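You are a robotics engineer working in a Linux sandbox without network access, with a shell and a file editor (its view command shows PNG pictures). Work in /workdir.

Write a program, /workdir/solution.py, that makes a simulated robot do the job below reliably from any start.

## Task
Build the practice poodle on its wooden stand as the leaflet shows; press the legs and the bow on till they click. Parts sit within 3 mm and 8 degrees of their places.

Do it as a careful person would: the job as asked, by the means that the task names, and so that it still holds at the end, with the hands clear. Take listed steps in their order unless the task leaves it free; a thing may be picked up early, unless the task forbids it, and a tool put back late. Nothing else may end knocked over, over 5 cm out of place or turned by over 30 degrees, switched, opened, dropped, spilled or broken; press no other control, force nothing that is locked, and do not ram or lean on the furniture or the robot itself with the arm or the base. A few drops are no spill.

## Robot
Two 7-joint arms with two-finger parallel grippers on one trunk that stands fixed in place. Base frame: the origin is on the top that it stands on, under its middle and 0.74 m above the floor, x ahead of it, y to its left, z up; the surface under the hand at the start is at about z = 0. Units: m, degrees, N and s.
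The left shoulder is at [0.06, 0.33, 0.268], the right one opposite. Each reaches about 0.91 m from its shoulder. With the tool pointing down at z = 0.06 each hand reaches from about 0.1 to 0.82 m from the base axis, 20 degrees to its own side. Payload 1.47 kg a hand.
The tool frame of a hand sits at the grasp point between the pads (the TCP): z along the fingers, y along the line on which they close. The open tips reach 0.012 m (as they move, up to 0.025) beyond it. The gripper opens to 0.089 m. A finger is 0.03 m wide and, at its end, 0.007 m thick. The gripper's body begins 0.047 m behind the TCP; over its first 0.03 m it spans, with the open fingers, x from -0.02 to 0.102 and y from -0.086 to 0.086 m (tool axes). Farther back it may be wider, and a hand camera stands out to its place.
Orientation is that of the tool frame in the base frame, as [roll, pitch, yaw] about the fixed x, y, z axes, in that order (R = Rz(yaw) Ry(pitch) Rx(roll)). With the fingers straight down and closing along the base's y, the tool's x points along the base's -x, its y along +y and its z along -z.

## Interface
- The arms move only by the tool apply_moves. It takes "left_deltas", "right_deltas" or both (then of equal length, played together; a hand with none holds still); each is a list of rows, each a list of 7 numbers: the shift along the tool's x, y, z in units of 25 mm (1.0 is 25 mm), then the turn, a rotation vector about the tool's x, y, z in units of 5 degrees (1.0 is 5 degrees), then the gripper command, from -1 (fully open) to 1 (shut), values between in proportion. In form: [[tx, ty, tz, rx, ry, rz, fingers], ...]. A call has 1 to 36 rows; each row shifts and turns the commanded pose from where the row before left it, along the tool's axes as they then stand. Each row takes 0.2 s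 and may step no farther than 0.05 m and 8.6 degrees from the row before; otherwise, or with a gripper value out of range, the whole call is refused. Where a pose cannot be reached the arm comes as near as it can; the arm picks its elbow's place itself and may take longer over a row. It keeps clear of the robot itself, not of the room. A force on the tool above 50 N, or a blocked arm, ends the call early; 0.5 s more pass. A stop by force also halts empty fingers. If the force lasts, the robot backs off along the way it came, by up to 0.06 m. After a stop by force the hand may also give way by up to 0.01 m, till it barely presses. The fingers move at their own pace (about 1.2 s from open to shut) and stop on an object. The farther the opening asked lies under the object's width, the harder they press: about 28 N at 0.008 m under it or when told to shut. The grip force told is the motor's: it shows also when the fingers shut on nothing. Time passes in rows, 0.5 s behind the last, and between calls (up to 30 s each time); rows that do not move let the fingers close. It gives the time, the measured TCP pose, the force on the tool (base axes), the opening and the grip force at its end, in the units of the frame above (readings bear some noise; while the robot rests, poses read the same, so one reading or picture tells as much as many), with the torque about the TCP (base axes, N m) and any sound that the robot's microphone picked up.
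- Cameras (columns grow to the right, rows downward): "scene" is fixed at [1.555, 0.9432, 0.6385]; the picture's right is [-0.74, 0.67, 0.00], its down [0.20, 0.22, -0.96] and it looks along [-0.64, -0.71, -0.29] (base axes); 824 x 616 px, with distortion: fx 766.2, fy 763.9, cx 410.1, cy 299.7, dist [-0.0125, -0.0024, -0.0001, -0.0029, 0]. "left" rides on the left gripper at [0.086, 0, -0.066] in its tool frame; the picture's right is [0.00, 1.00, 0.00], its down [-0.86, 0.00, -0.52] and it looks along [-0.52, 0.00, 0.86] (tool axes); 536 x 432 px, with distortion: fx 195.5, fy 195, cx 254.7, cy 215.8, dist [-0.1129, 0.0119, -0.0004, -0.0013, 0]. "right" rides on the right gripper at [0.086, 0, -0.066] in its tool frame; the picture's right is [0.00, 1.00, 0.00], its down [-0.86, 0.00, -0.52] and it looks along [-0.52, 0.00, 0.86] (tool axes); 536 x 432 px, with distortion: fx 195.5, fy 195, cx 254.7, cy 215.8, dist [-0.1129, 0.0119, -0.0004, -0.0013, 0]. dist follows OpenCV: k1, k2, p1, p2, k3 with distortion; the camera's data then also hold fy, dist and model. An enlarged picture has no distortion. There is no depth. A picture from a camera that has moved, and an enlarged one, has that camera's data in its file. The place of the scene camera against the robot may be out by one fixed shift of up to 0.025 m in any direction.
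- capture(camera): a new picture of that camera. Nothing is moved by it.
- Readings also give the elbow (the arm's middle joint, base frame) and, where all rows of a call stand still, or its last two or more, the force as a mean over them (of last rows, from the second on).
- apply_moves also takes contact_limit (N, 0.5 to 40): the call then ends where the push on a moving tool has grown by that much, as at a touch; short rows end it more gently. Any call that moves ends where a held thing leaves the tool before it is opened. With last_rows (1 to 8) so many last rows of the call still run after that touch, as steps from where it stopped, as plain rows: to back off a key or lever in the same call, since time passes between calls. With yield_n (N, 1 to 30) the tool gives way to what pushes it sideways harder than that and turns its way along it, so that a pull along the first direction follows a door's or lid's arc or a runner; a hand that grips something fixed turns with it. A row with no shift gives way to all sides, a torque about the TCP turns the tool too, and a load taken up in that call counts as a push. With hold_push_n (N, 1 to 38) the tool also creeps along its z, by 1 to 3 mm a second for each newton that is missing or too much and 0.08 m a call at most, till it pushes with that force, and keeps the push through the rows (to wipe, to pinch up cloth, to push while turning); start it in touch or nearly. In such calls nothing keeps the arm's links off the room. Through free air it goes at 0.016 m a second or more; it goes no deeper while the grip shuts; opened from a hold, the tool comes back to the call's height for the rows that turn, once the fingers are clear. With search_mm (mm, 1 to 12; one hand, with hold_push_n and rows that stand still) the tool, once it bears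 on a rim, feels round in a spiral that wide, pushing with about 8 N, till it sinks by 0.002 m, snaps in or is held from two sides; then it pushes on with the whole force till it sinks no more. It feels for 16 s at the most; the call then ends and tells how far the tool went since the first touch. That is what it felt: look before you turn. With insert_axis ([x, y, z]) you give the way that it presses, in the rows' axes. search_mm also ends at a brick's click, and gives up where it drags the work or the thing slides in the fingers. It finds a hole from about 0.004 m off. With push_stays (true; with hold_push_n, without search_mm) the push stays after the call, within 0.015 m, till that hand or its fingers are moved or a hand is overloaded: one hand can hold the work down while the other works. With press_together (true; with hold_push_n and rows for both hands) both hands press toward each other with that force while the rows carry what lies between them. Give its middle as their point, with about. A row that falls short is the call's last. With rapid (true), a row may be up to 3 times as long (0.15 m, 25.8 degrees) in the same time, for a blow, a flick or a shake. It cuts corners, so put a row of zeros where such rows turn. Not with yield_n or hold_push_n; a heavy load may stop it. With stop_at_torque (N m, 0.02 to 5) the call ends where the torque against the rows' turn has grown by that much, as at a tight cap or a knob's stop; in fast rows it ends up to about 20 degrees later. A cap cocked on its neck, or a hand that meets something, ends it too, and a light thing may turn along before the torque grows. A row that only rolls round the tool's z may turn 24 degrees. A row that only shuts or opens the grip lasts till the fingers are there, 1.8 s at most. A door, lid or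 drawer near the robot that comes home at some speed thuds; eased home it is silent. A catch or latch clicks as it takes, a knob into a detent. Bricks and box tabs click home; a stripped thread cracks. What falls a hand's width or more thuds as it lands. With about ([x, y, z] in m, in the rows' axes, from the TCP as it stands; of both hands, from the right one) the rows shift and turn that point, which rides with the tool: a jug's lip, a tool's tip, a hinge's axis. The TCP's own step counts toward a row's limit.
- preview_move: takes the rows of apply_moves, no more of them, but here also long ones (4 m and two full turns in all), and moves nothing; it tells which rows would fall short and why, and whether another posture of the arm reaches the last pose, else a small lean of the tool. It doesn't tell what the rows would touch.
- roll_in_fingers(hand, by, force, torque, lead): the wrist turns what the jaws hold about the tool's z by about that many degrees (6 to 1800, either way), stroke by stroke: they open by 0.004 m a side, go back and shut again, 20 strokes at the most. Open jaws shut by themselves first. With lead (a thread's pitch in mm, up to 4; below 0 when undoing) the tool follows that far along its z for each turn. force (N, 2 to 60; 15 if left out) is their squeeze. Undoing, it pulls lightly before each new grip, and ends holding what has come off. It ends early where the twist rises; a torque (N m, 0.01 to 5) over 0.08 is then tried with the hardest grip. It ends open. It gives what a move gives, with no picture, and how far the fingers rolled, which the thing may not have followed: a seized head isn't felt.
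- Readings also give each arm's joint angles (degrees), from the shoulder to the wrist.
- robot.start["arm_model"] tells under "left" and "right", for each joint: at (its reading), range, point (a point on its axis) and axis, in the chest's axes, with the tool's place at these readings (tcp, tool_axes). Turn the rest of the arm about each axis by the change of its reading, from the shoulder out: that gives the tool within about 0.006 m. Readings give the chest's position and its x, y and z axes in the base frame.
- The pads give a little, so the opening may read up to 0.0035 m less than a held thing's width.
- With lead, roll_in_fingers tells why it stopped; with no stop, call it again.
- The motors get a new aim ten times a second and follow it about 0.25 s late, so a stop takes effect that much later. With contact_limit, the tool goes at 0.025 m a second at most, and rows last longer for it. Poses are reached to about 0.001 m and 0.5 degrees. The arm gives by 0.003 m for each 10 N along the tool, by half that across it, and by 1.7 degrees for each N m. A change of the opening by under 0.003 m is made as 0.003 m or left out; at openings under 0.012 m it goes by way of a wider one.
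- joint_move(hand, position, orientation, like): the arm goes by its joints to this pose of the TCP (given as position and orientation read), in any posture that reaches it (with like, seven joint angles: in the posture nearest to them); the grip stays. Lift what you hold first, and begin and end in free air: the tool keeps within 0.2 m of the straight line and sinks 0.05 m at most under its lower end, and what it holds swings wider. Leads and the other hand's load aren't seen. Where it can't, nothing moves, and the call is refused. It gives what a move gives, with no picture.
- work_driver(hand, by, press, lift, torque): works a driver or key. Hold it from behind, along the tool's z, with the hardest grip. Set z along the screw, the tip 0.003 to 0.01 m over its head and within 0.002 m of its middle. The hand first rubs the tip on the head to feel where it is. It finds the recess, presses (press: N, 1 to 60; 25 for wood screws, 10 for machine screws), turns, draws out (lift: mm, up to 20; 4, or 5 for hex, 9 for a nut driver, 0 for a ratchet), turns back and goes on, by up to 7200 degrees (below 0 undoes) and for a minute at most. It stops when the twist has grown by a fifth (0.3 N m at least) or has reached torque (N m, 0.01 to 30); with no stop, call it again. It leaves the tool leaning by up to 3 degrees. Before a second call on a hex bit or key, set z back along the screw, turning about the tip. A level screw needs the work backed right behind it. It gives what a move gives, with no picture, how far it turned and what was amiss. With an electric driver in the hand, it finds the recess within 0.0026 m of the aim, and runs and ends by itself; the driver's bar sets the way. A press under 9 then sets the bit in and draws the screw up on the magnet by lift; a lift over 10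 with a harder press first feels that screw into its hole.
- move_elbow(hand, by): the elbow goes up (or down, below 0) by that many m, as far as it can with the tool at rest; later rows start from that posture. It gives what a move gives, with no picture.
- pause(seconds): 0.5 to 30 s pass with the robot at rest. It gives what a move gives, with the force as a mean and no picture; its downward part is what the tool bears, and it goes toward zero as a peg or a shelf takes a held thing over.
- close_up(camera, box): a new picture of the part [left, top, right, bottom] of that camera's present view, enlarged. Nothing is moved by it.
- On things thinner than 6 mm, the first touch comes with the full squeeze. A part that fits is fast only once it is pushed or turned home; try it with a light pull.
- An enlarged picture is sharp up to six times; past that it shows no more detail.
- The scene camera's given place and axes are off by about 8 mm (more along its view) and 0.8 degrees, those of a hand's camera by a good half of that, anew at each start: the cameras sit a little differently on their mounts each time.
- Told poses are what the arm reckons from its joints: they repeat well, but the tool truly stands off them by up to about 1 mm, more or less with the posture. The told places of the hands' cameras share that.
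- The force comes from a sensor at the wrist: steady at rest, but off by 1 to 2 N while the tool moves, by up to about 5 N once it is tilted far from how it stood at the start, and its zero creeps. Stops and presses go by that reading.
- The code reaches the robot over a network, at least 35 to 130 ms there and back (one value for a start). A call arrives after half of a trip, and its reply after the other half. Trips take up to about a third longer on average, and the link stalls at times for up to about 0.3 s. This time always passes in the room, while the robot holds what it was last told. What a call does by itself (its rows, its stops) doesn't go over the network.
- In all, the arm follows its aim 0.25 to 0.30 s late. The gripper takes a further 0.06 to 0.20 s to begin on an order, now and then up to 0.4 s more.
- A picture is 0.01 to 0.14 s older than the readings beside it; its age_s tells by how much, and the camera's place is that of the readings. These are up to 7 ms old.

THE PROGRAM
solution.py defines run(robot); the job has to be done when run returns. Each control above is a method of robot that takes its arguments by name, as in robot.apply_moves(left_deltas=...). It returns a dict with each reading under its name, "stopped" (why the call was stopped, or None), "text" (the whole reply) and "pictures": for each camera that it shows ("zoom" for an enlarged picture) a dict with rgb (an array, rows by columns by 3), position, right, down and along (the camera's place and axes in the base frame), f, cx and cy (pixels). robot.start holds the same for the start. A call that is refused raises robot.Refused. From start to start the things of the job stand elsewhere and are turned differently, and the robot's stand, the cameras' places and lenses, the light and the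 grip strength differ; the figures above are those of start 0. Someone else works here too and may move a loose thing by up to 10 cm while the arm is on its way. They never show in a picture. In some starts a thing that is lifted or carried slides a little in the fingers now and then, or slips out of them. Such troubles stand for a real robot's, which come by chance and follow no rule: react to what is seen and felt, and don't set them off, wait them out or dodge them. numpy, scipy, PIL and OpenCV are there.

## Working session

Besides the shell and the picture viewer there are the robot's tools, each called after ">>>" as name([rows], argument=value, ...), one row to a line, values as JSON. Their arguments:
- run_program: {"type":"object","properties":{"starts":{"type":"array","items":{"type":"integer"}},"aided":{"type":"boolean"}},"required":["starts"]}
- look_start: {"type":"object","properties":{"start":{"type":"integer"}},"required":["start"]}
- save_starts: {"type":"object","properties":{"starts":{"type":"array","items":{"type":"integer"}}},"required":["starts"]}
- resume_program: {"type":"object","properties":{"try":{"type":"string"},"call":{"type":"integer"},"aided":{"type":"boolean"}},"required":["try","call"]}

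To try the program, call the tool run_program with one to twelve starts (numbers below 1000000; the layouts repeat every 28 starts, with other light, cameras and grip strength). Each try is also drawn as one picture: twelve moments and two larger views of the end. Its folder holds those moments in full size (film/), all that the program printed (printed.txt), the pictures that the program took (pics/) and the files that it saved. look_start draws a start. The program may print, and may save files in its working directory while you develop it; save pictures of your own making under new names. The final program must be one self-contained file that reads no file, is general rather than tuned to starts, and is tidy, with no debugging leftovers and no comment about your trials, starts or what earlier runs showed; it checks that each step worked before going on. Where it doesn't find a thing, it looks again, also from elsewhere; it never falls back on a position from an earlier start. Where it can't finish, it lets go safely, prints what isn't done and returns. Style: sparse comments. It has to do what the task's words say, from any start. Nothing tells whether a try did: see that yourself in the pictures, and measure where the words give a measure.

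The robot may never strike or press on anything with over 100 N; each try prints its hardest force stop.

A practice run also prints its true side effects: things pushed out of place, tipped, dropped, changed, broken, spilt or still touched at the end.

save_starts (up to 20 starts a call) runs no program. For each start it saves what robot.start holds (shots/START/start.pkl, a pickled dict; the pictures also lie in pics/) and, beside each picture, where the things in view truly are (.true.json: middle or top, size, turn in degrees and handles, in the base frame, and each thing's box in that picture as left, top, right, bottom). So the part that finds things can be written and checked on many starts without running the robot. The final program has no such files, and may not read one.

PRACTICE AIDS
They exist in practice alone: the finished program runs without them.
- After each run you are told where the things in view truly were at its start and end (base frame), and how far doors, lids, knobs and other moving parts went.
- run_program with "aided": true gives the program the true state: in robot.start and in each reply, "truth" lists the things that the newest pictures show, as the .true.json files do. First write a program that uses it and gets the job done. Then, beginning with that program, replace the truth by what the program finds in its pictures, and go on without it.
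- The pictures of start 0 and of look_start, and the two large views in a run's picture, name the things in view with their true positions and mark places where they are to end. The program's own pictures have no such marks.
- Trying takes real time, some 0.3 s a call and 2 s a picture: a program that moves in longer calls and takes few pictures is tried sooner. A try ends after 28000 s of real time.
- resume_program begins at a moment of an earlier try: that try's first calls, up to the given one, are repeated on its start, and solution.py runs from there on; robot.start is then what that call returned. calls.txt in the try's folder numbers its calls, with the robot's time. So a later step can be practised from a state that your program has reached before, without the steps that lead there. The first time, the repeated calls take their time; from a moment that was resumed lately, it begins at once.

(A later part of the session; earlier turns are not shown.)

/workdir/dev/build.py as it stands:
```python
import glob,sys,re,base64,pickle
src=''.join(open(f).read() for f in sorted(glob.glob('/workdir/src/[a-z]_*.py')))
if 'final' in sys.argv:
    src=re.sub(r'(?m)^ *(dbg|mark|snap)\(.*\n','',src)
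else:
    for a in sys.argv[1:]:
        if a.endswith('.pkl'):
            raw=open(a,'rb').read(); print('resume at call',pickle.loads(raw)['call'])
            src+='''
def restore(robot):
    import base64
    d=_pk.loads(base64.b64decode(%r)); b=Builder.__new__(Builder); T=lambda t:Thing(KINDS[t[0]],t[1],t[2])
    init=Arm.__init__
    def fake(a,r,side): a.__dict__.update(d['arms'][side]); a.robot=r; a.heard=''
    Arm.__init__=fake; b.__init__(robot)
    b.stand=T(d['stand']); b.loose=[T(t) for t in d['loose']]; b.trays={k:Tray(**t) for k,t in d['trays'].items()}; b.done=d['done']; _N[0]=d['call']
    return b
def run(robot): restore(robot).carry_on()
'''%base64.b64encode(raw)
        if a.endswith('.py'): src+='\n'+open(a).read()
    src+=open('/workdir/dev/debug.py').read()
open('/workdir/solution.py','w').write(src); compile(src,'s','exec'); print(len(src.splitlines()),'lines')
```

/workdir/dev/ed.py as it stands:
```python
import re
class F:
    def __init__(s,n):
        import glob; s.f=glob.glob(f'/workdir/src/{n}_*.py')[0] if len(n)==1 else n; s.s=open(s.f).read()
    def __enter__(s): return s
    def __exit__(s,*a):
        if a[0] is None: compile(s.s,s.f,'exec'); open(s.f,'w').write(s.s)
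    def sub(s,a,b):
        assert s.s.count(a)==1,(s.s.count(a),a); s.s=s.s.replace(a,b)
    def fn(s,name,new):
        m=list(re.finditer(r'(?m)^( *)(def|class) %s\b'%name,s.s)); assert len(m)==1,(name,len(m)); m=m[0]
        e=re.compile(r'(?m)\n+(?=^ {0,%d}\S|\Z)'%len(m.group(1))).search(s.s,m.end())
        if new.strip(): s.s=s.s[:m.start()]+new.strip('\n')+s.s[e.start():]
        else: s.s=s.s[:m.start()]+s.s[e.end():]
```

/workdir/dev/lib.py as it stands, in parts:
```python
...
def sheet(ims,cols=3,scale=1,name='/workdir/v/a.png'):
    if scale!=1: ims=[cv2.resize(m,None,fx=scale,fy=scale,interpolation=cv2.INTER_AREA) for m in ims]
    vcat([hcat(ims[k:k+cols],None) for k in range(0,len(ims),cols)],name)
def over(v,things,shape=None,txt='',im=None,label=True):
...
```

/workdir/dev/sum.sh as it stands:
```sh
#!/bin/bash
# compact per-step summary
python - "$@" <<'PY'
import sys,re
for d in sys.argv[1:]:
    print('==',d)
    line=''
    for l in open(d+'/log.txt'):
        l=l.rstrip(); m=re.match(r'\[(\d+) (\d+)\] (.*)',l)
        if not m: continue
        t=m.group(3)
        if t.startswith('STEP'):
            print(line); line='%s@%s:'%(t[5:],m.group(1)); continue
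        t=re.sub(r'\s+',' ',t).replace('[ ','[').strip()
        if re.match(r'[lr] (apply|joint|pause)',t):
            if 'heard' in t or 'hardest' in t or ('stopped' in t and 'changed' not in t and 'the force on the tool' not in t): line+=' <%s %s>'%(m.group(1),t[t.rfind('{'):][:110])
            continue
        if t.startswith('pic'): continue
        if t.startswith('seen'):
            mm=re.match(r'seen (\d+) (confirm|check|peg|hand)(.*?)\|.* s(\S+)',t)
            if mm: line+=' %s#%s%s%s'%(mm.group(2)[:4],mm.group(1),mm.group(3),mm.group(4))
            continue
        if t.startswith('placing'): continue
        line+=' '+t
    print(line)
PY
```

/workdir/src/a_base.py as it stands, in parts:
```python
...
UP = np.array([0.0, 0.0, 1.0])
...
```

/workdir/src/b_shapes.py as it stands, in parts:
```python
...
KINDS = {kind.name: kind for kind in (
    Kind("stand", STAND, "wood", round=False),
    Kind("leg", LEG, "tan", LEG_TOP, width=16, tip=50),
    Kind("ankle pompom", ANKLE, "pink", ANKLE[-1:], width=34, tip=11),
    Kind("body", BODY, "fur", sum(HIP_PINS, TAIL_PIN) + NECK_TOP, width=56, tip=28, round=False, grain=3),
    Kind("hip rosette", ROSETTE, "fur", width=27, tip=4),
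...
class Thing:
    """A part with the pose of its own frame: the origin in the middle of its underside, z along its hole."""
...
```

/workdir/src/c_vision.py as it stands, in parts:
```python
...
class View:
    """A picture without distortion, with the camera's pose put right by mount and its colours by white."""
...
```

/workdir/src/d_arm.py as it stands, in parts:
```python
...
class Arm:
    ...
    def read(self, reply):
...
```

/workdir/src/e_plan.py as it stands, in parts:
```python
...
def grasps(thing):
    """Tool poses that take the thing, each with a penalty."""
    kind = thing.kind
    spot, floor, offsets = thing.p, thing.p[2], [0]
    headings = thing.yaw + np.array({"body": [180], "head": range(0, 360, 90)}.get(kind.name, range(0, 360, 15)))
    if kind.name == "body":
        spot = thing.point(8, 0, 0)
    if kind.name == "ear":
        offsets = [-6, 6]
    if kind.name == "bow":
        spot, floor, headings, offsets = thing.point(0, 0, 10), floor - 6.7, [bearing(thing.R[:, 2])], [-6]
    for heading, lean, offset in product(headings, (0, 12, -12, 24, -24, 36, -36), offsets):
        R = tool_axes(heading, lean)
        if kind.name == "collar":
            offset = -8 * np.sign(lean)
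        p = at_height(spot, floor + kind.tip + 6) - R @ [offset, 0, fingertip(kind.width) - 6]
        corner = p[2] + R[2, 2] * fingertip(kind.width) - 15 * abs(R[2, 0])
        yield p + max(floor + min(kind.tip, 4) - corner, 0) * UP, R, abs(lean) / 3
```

View /workdir/runs/014_start0/film.png

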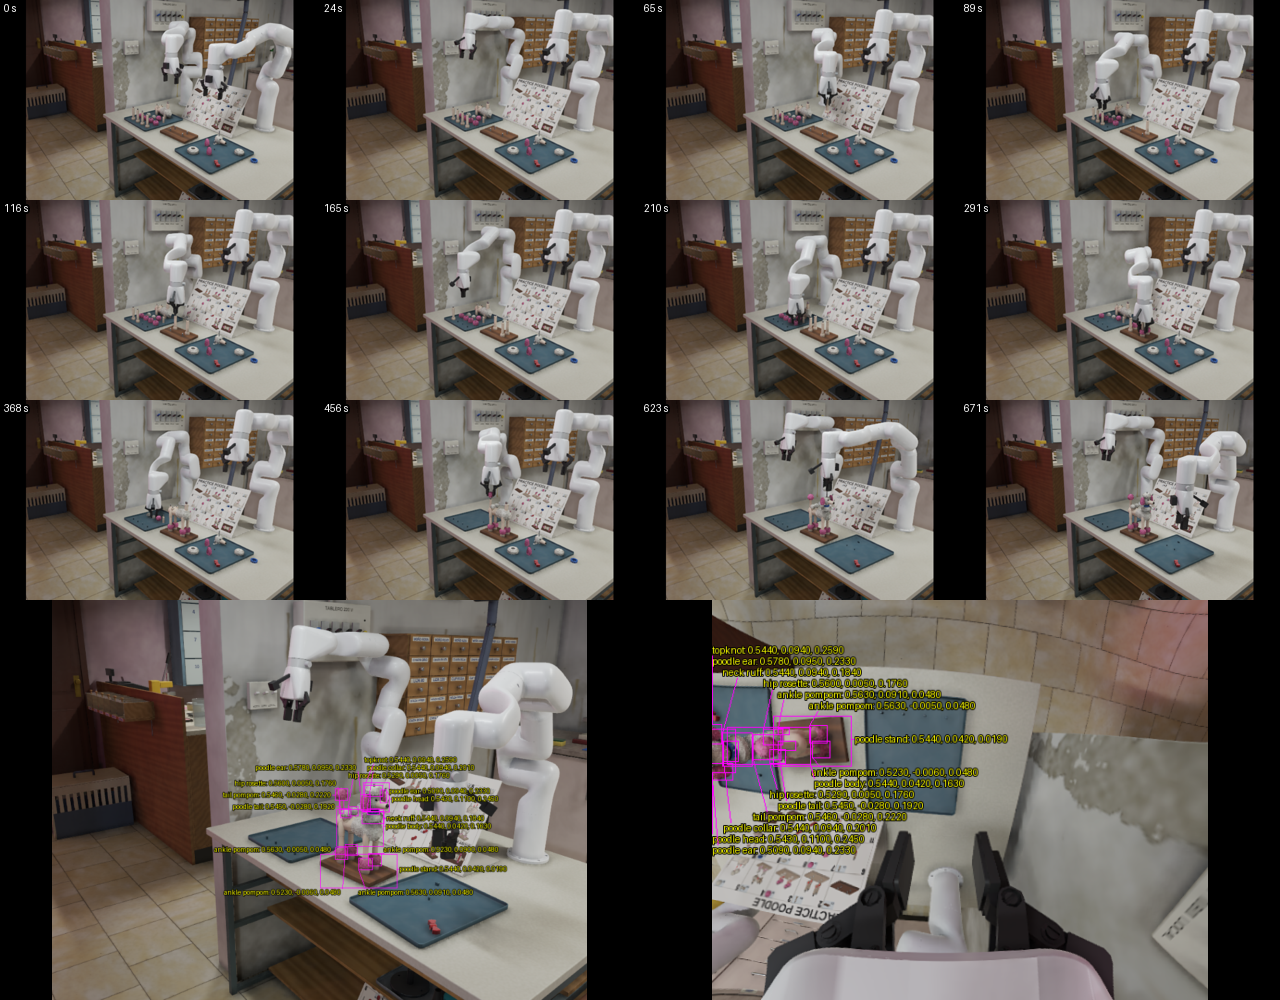

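```bash
cd /workdir && grep -A24 "STEP 19" runs/014_start0/log.txt | cut -c1-230; dev/sum.sh runs/014_start7 | cut -c1-420; cat > dev/show.py <<'EOF'
exec(open('/workdir/dev/lib.py').read())
def load(run): return pickle.load(open('/workdir/runs/%s/log.pkl'%run,'rb'))
def V(z): return View(z,z['mount'],z['white'])
def show(run,ids,cols=3,marks=True,scale=1):
    L=load(run); ims=[]
    for i in ids:
        z=L[i]; v=V(z)
        ims.append(over(v,[Thing(KINDS[k],p,R,s) for k,p,R,s in z['marks']][-12 if 'look_over' in z['tag'] else -1:] if marks else [],txt='%d %s'%(i,z['tag'])))
    sheet(ims,cols,scale)
if __name__=='__main__' and len(sys.argv)>2:
    a=[x for x in sys.argv[2:] if x[0]!='-']
    show(sys.argv[1],[int(x) for x in a],4 if len(a)>9 else 3,'-n' not in sys.argv,0.7 if len(a)>9 else 1)
EOF
python dev/show.py 014_start0 204 205 206 100 101 180
```

```text
[467 628] STEP 19 bow
[468 631]     l joint 0  [492.7 333.7 419.4] [179.9, -9.9, 0.9] F [0.3, -0.4, 0.1] w 54.3 0.0 [0, -15, 0, 103, 0, 81, 0] 
[469 631]   pic 204 look_over/take_stock
[469 631]   seen 204 sharp 0.75 | bow [656.3 380.4  10.7] 139.3 s0.83
[469 631] placing 6.69 -89.69 8.15
[469 631] grasp -1.95 139.29 0.71
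[470 635]     l joint 0  [713.3 331.4  88. ] [179.9, 0.1, 139.3] F [0.0, -0.6, -0.1] w 54.3 0.1 [0, 44, 0, 76, 0, 59, 139] 
[471 635]   pic 205 measure/pick
[471 635]   seen 205  | bow [655.1 379.3  10.7] 140.4 s0.84
[471 635]   seen 205  | bow [655.1 379.4  10.7] 140.4 s0.77
[472 638]     l apply 8 {} [642.2 390.2  51. ] [179.9, 0.0, 140.3] F [0.1, -0.4, 0.0] w 59.3 0.2 [-4, 34, -1, 99, 1, 46, 133] 
[473 638]   pic 206 confirm/pick
[473 638]   seen 206 confirm [0.  0.1 0. ] | bow [655.1 379.4  10.7] 140.4 s0.79
[474 639]     l apply 5 {'contact_limit': 5} [643.  389.9  35.1] [179.8, -0.1, 140.3] F [-0.6, -0.8, 1.3] w 59.3 0.0 [-4, 36, -2, 99, 1, 44, 133] {'stopped': 'stopped in row 5 (left hand): the force on the tool changed '}
[474 639] TROUBLE something is in the way to the bow
[475 640]     l apply 1 {} [642.8 389.7  35. ] [179.8, 0.0, 140.3] F [1.0, 0.3, 1.9] w 59.5 1.1 [-4, 36, -2, 99, 1, 43, 133] 
[476 642]     l apply 8 {} [642.6 390.2 219.4] [179.9, 0.0, 140.3] F [0.0, -0.8, -0.2] w 59.3 0.0 [-2, 22, -3, 88, 1, 68, 133] 
[477 646]     l joint 0  [491.7 335.7 420. ] [179.9, -10.1, 0.7] F [0.0, -0.5, 0.1] w 59.3 0.0 [-2, -15, 1, 104, 0, 81, 0] 
[478 646]   pic 207 look_over/take_stock
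[478 646]   seen 207 sharp 0.76 | bow [656.5 380.2  10.7] 139.3 s0.83
[478 646] placing 6.69 -89.69 8.15
[478 646] grasp -1.9 139.29 0.77
[479 650]     l joint 0  [713.5 330.7  86.8] [-180.0, 0.0, 139.3] F [-0.1, -0.4, -0.1] w 59.3 0.0 [0, 44, 0, 75, 0, 59, 139] 
[480 650]   pic 208 measure/pick
[480 650]   seen 208  | bow [655.1 379.4  10.7] 140.3 s0.85
== runs/014_start7
 cal left 20 0.09 0.31 [0.8 -5.6 1.3 0.3 0.1 -0. 466.1 139.6 38. 468.3 43.9 37.9 505.9 140.5 38.1 508.2 44.9 38. ] cal right 20 0.07 0.22 [0. -2.5 2.2 0.2 -0.7 0.3 464.9 140. 38.1 466.3 44.1 37.9 504.8 140.6 38.1 506.3 44.7 37.9]
0 leg@32: grasp 9.85 30.0 13.15 conf#16 [-0.1 -0.4 -0. ] 0.71 conf#17 [-0.1 -0.3 -0. ] 0.70 hold [-0.4 -0.4 74.7] 16.1 peg#20 0.79 peg#21 0.70 pegdiff [0.1 -0.2 -0. ] landing [0.5 -0.9 -0.5] inserted [0.4 0. 1.1] [-0.1 0. 1.4] chec#23 [-0.7 -0.4 0. ] 0.44 touch [0.3 -0.8 1.1] pressed [-0.7 -0.9 1.2] [0.1 -0.3 1.7] <58 {'stopped': 'stopped in row 12 (right hand): the force on the tool change', 'heard': 'snap'}> presse
1 leg@59: grasp 9.92 15.0 9.97 conf#26 [-0.1 0. 0. ] 0.73 conf#27 [-0.1 0.1 0. ] 0.68 hold [0.2 0.1 75. ] 15.6 peg#30 0.75 peg#31 0.65 pegdiff [-0.3 -0. 0. ] landing [0.1 -0.3 -0.1] inserted [0.1 -0. 1.2] [-0.3 0.2 1.4] chec#33 [-0.7 -1.3 0. ] 0.45 touch [-0.1 -0.9 1.1] pressed [-0.8 -1. 1.2] [0.3 0.3 2.9] <85 {'stopped': 'stopped in row 11 (right hand): the force on the tool change', 'heard': 'snap'}> pressed [-2.5 
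2 leg@86: grasp 9.85 15.0 9.91 conf#36 [-0. -0.1 0. ] 0.73 conf#37 [0. 0.1 -0. ] 0.67 hold [0.5 -0.2 74.9] 15.6 peg#40 0.78 peg#41 0.67 pegdiff [-0. 0.1 -0. ] landing [0.3 -0.8 -0.2] inserted [0.2 0. 1.3] [-0.2 -0.4 1.3] chec#43 [-0.3 -0.8 0. ] 0.45 touch [0.9 -0.7 1.2] <112 {'stopped': 'stopped in row 8 (right hand): the force on the tool changed', 'heard': 'snap'}> pressed [-0.8 -0.6 0.1] [0.3 -0.7 2.1] snap
3 leg@113: grasp 9.87 0.0 15.0 conf#46 [-0.2 -0.3 0. ] 0.73 conf#47 [-0.4 -0.1 0. ] 0.70 hold [-0.3 0.2 74.5] 16.1 peg#50 0.78 peg#51 0.68 pegdiff [-0.2 -0.2 0. ] landing [-0.2 -0.3 0.2] inserted [0. -0.4 1.5] [-0.2 0. 1.2] chec#53 [-0.6 -1.2 0. ] 0.44 touch [0.2 0.4 1.4] pressed [-0.8 -0.2 1.3] [-0.4 0. 1.7] <139 {'stopped': 'stopped in row 12 (right hand): the force on the tool change', 'heard': 'snap'}> pressed [-
4 ankle pompom@140: grasp 9.3 60.0 11.56 conf#56 [0.6 -0.5 -0. ] 0.72 conf#57 [0.4 -0.4 -0. ] 0.62 hold [0. 0.2 35.6] 28.1 peg#60 0.75 peg#61 0.67 pegdiff [0.2 -0.2 -0. ] landing [0.3 -0. 0.1] inserted [0. 0.2 -0.1] [0. -0.4 1.6] chec#63 [-0.4 0.1 0. ] 0.66
5 ankle pompom@162: grasp 9.18 60.0 11.31 conf#66 [0.7 -0.2 0. ] 0.72 conf#67 [0.3 -0.2 0. ] 0.65 hold [-0.4 -0.3 36.3] 28.1 peg#70 0.76 peg#71 0.71 pegdiff [0.2 -0. 0. ] landing [0.6 -0.3 0.1] inserted [-0.3 -0.2 0.5] [-0.2 1.5 3.9] chec#73 [-0.5 -0.2 0. ] 0.68
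6 ankle pompom@184: grasp 9.06 60.0 11.46 conf#76 [0.3 -0.2 0. ] 0.73 conf#77 [0.6 -0.1 0. ] 0.66 hold [-0.3 -0.2 35.9] 28.1 peg#80 0.79 peg#81 0.65 pegdiff [0.4 -0.4 0. ] landing [0.3 -0.8 0.5] inserted [-0. 0.4 -0.1] [-1.3 -1.9 4.3] chec#83 [-0.3 0.6 0. ] 0.63
7 ankle pompom@206: grasp 9.86 0.0 15.0 conf#86 [0.4 0.1 -0. ] 0.76 conf#87 [0.3 0.1 -0. ] 0.69 hold [-0.3 0.2 36.3] 28.3 peg#90 0.79 peg#91 0.68 pegdiff [-0.2 -0.4 0. ] landing [-0.5 0.1 -0.1] inserted [-0.2 0.2 -0.1] [-2. -1.9 4.4] chec#93 [-0.2 0.4 0. ] 0.64
8 body@228: grasp 7.89 -85.96 15.0 conf#96 [-0.2 -0.3 -0. ] 0.53 conf#97 [0.7 -0.1 0. ] 0.34 hold [8. -0.1 49.3] 55.6 peg#100 0.37 peg#101 0.05 pegdiff [6.3 -8.9 -0. ] landing [-0.2 -0.1 -1. ] inserted [0.1 0.3 0.1] [-1.1 -1.6 4.3] chec#103 [0.2 0.5 0. ] 0.40
9 hip rosette@249: grasp 9.1 60.0 12.47 conf#106 [0.1 -0. -0. ] 0.81 conf#107 [0.1 -0.1 -0. ] 0.69 hold [-0.2 -0.2 29.2] 23.2 peg#110 0.79 peg#111 0.70 pegdiff [-0.3 0.2 0. ] landing [-0.6 -0.1 0. ] inserted [-0. 0.3 0. ] [-2.1 -2.4 5.9] chec#113 [0.7 -0.1 0. ] 0.48
10 hip rosette@270: grasp 9.85 0.0 13.87 conf#116 [0. -0.3 0. ] 0.74 conf#117 [-0.2 -0.1 -0. ] 0.64 hold [0.1 -0.5 29.1] 23.6 peg#120 0.69 peg#121 0.61 pegdiff [0.1 -0.3 0. ] landing [0. -0.2 0.3] inserted [0.4 -0.2 -0.2] [-1.4 -1.4 5.8] chec#123 [1.7 -0.2 0. ] 0.47
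11 tail@291: grasp 9.96 30.0 11.04 conf#126 [0.1 -0. 0. ] 0.77 conf#127 [-0.2 -0.4 0. ] 0.75 hold [-0.4 -0.1 49.9] 13.2 peg#130 0.71 peg#131 0.63 pegdiff [0. -0.3 0. ] landing [-0.5 0.4 -0.8] inserted [-0.1 0.5 -0.2] [-1.2 -1.2 5.4] chec#133 [0.4 1.5 0. ] 0.43
12 tail pompom@312: grasp 9.86 15.0 15.0 conf#136 [-0.1 -0.4 -0. ] 0.90 conf#137 [-0.3 -0.3 -0. ] 0.82 hold [-0.2 -0.2 33. ] 27.1 peg#140 0.72 peg#141 0.58 pegdiff [0. -0.2 -0. ] landing [-0.1 -0. 0.6] inserted [0.1 0.5 -0.1] [-1.3 -1.5 4.9] chec#143 [0.2 0.1 0. ] 0.89
13 neck ruff@334: grasp 9.92 0.0 15.0 conf#146 [0.9 0.4 0. ] 0.69 conf#147 [1. 0.3 0. ] 0.63 hold [-0.6 0.1 27.6] 48.4 peg#150 0.77 peg#151 0.67 pegdiff [0.3 0.4 0. ] landing [-0.4 0. -0.5] inserted [-0.5 0. -0.6] [-0.1 -0.1 0.6] chec#153 [-0.3 -0.6 0. ] 0.46
14 collar@355: grasp 3.18 90.0 8.68 conf#156 [0.9 0.3 -0.2] 0.61 conf#157 [0.6 0.5 -0.1] 0.57 hold [10.5 0.3 27.4] 32.9 peg#160 0.80 peg#161 0.61 pegdiff [0.3 0.3 -0.1] landing [0.3 -0.1 -0.7] inserted [0.5 0.1 -1.4] [-0.6 -0.1 2. ] chec#163 [0.8 0.3 0. ] 0.66
15 head@376: grasp 9.8 2.41 15.0 conf#166 [0.4 -0.2 0. ] 0.62 conf#167 [0.6 -0.5 0. ] 0.47 hold [-0. -0.1 68.3] 4.8 peg#170 0.91 peg#171 0.44 pegdiff [-0. 0.3 -0. ] landing [0.6 0.3 -0.5] inserted [-0.3 0.1 0.4] [-0.4 0.1 4.9] chec#173 [0.9 0.6 0. ] 0.36
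16 ear@398: grasp 9.86 0.0 15.0 conf#176 [0.4 0. 0. ] 0.93 conf#177 [1. 0.1 0. ] 0.82 hold [-6.5 0.3 32.4] 19.2 peg#180 0.64 peg#181 0.63 pegdiff [0.2 0. 0. ] landing [-0.7 -0.6 0.5] inserted [-0.2 -0.5 -0.9] [-1.5 0. 3.3] chec#183 [-0.3 -0.3 0. ] 0.86
17 ear@420: grasp 9.97 0.0 15.0 conf#186 [0.6 0.4 -0. ] 0.92 conf#187 [1.1 0.3 -0. ] 0.85 hold [-6.1 -0.2 32.8] 19.2 peg#190 0.72 peg#191 0.59 pegdiff [-0.2 0.6 0. ] landing [0.2 0.3 0.3] inserted [-0.1 0.3 -1.1] [-0.1 -0.1 3.4] chec#193 [-0.4 0.1 0. ] 0.89
18 topknot@441: grasp 9.86 15.0 15.0 conf#196 [0.9 0.2 0. ] 0.66 conf#197 [1.1 0.1 0. ] 0.64 hold [-0.6 0. 30.7] 38.9 peg#200 0.77 peg#201 0.48 pegdiff [0.1 0.3 0. ] landing [-0.5 -0.8 0.6] inserted [-0.4 -0.6 -1.2] [-0.1 0. 2.2] chec#203 [0.3 -0.4 0. ] 0.47
19 bow@462: grasp 8.59 100.73 15.0 conf#206 [1.6 0.4 0. ] 0.78 conf#207 [1.5 0.2 0. ] 0.74 hold [-15.9 -0.2 19. ] 42.4 peg#210 0.60 peg#211 0.42 pegdiff [0. -0.1 0.5] landing [0.2 0.3 -0. ] <481 {'stopped': 'stopped in row 6 (left hand): the force on the tool changed ', 'heard': 'snap'}> inserted [0.4 -0.5 0.5] [-1. 0.2 -1.4] chec#213 [0.7 -1.2 0. ] 0.68
```

View /workdir/v/a.png

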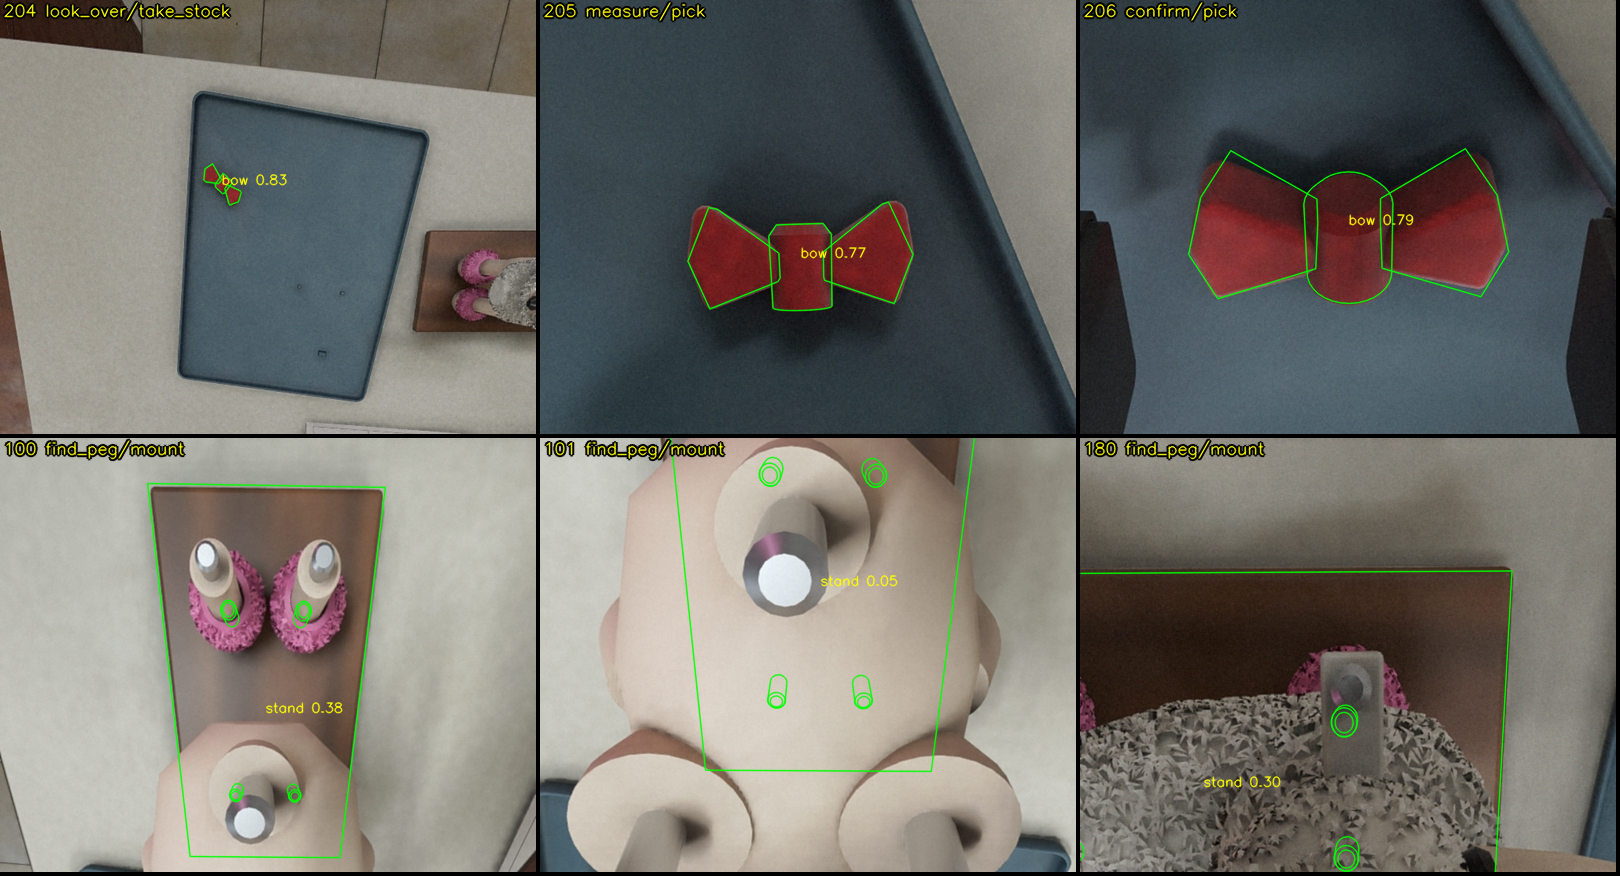

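```bash
cd /workdir && grep -A40 "STEP 19" runs/014_start7/log.txt | grep -v "pic " | cut -c1-200;  python dev/show.py 014_start7 207 208 210 211 212 213 -n
```

```text
[462 624] STEP 19 bow
[463 625]     l joint 0  [397.7 372.9 420.5] [179.9, -10.2, 7.1] F [0.0, 0.0, 0.2] w 54.0 0.0 [-5, -32, -1, 117, 0, 84, 0] 
[464 625]   seen 204 sharp 0.66 | bow [409.5 517.2   6.7] 100.7 s0.75
[464 625] placing 6.65 -88.88 8.15
[464 625] grasp 8.59 100.73 15.0
[465 628]     l joint 0  [423.5 443.6  83.2] [-179.8, -0.1, 100.6] F [0.0, -0.1, 0.3] w 54.0 0.1 [-18, -2, 0, 146, 0, 36, 83] 
[466 628]   seen 205  | bow [409.4 518.2   6.7] 100.8 s0.83
[466 628]   seen 205  | bow [409.4 518.2   6.7] 100.6 s0.77
[467 630]     l apply 8 {} [406.  534.2  47.6] [-179.8, -0.2, 100.6] F [-0.1, -0.1, 0.5] w 59.2 0.1 [-24, 7, -5, 142, 1, 30, 69] 
[468 630]   seen 206 confirm [1.6 0.4 0. ] | bow [409.5 519.9   6.7] 100.6 s0.78
[469 632]     l apply 5 {'contact_limit': 5} [406.4 533.9  25. ] [-179.8, -0.2, 100.5] F [-0.1, -0.1, 0.1] w 59.2 0.0 [-24, 10, -5, 143, 1, 26, 68] 
[470 632]   seen 207 confirm [1.5 0.2 0. ] | bow [409.3 519.7   6.7] 100.6 s0.74
[471 634]     l apply 1 {} [406.6 533.9  25.7] [179.8, 0.1, 100.5] F [-1.0, -0.1, 3.2] w 42.4 15.5 [-24, 10, -5, 143, 2, 25, 68] 
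[471 634] hold [-15.9  -0.2  19. ] 42.4
[472 634]   seen 208  | bow [409.6 518.3   6.7] 100.1 s0.00
[472 634] placing 6.65 -89.08 8.14
[473 638]     l apply 18 {} [406.5 533.4 399.5] [-179.9, -0.2, 100.5] F [-0.3, -0.3, 0.5] w 42.4 15.3 [-23, -13, -5, 102, -1, 90, 71] 
[474 643]     l joint 0  [486.1 162.8 400.2] [-125.1, -89.8, -144.0] F [-0.7, 0.9, -0.9] w 42.4 15.2 [-9, -2, -2, 125, 83, 99, -123] 
[475 643]   seen 209  | stand [486.9  93.9   0. ] 90.5 s0.20
[475 643]   seen 209  | stand [447.9  47.6   0. ] 1.3 s0.28
[476 643]   seen 210 peg | stand [487.1  93.    0. ] 91.1 s0.60
[477 646]     l apply 7 {} [486.5 164.4 338.7] [-142.4, -89.8, -126.7] F [-0.8, 0.6, -0.2] w 42.4 15.3 [-9, 2, -2, 128, 82, 98, -132] 
[478 646]   seen 211 peg | stand [487.3  92.5   0. ] 91.1 s0.42
[478 646] pegdiff [ 0.  -0.1  0.5]
[479 646]   seen 212  | bow [486.8 145.4 322.8] -88.9 s0.00
[480 648]     l apply 7 {} [486.  164.2 298.9] [-135.7, -89.7, -133.4] F [-0.9, 0.5, -0.6] w 47.5 27.9 [-9, 7, -2, 129, 81, 97, -137] 
[480 648] landing [ 0.2  0.3 -0. ]
[481 650]     l apply 6 {'contact_limit': 6} [486.2 163.4 286.4] [-139.7, -89.8, -129.5] F [-1.0, 0.2, -1.4] w 47.5 28.3 [-9, 8, -2, 129, 81, 97, -139] {'stopped': 'stopped in row 6 (left hand): the f
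[481 650] inserted [ 0.4 -0.5  0.5] [-1.   0.2 -1.4]
[482 651]     l apply 1 {} [486.5 164.5 286.5] [-135.8, -89.8, -133.4] F [-0.7, 0.5, -0.6] w 56.4 0.1 [-9, 8, -2, 129, 81, 97, -139] 
[483 653]     l apply 6 {} [486.9 165.4 339.9] [-129.9, -89.7, -139.3] F [-1.0, 0.9, -0.6] w 56.4 0.0 [-10, 2, -2, 128, 82, 98, -132] 
```

View /workdir/v/a.png

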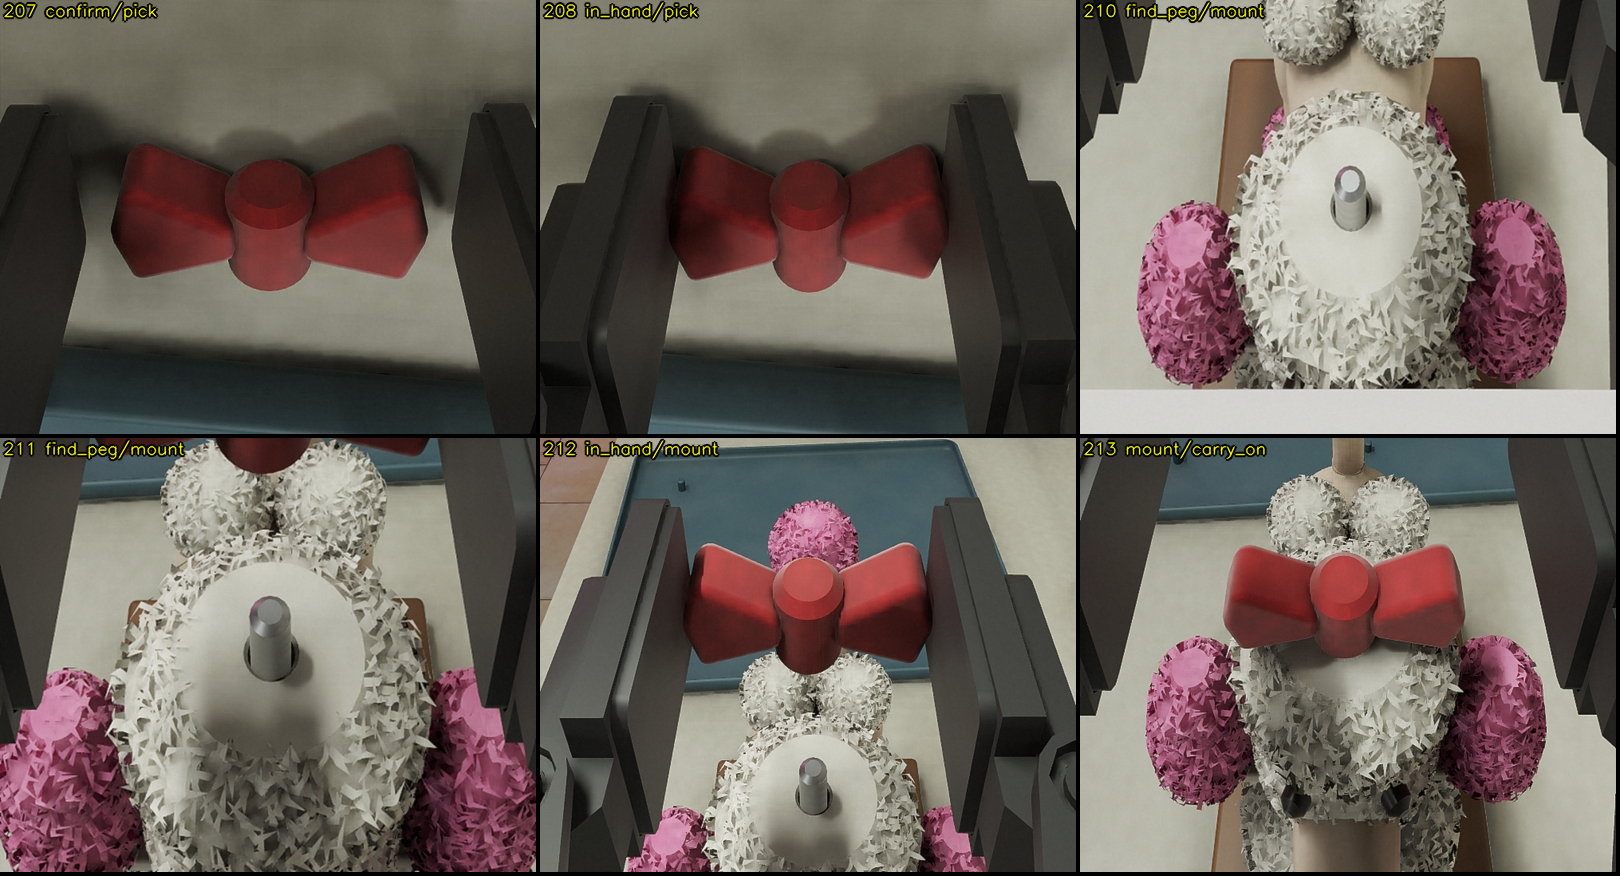

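View /workdir/runs/014_start7/film.png

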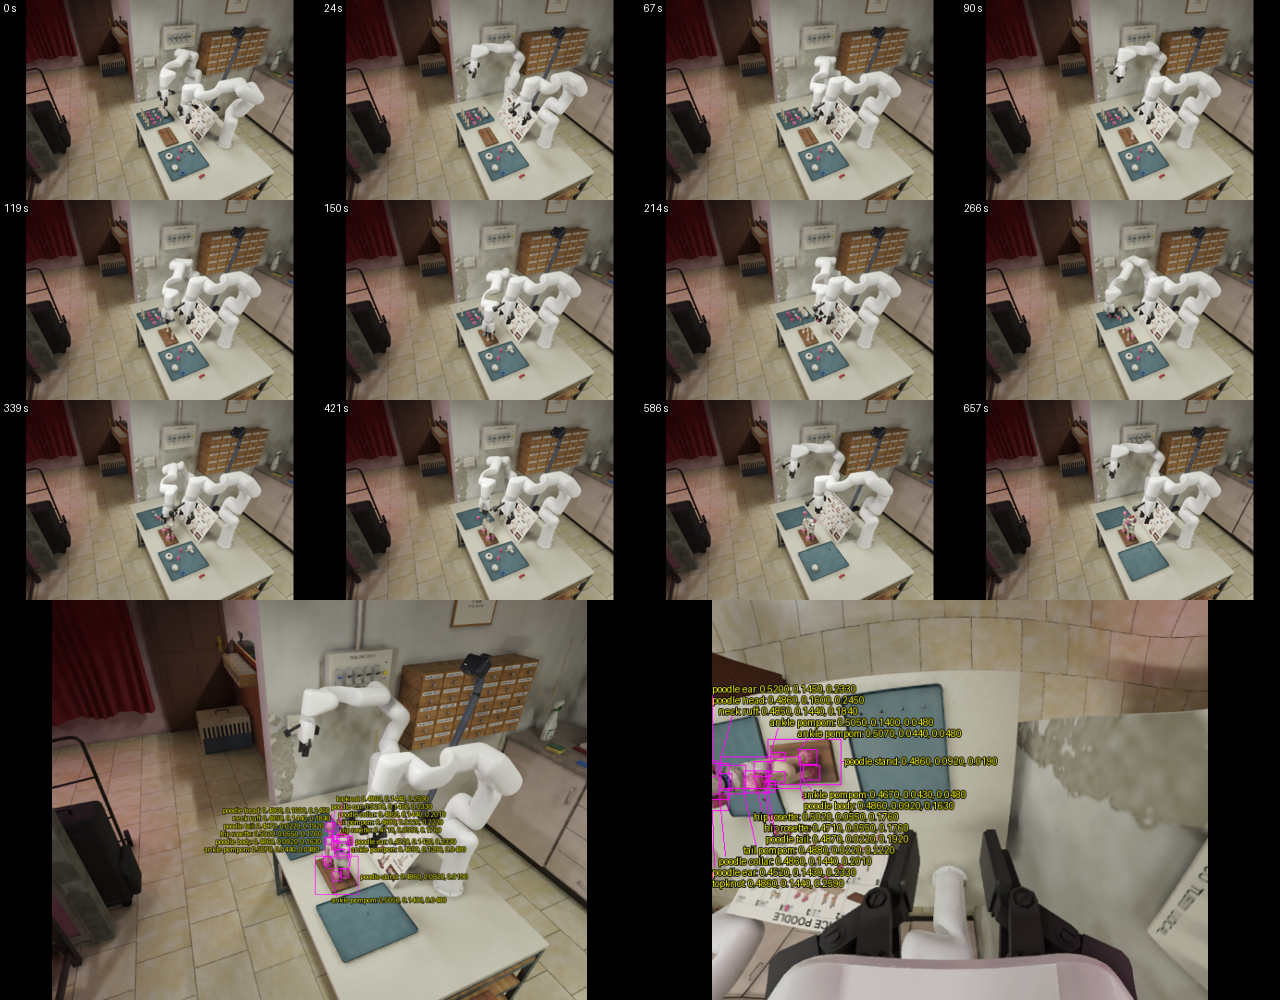

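```bash
cd /workdir && cat > /tmp/e.py <<'EOF'
exec(open('/workdir/dev/ed.py').read())
with F('e') as f:
    f.sub('''        yield p + max(floor + min(kind.tip, 4) - corner, 0) * UP, R, abs(lean) / 3
''','''        yield p + max(floor + min(kind.tip, 4) - corner, 0) * UP, R, abs(lean) / 3
        if corner < 12:
            yield p + (12 - corner) * UP, R, abs(lean) / 3 + 1
''')
EOF
python /tmp/e.py && python dev/build.py; df -h /workdir | tail -1; du -sh runs
```

```text
1051 lines
/dev/vda        252G  2.3G   79G   3% /
799M	runs
```

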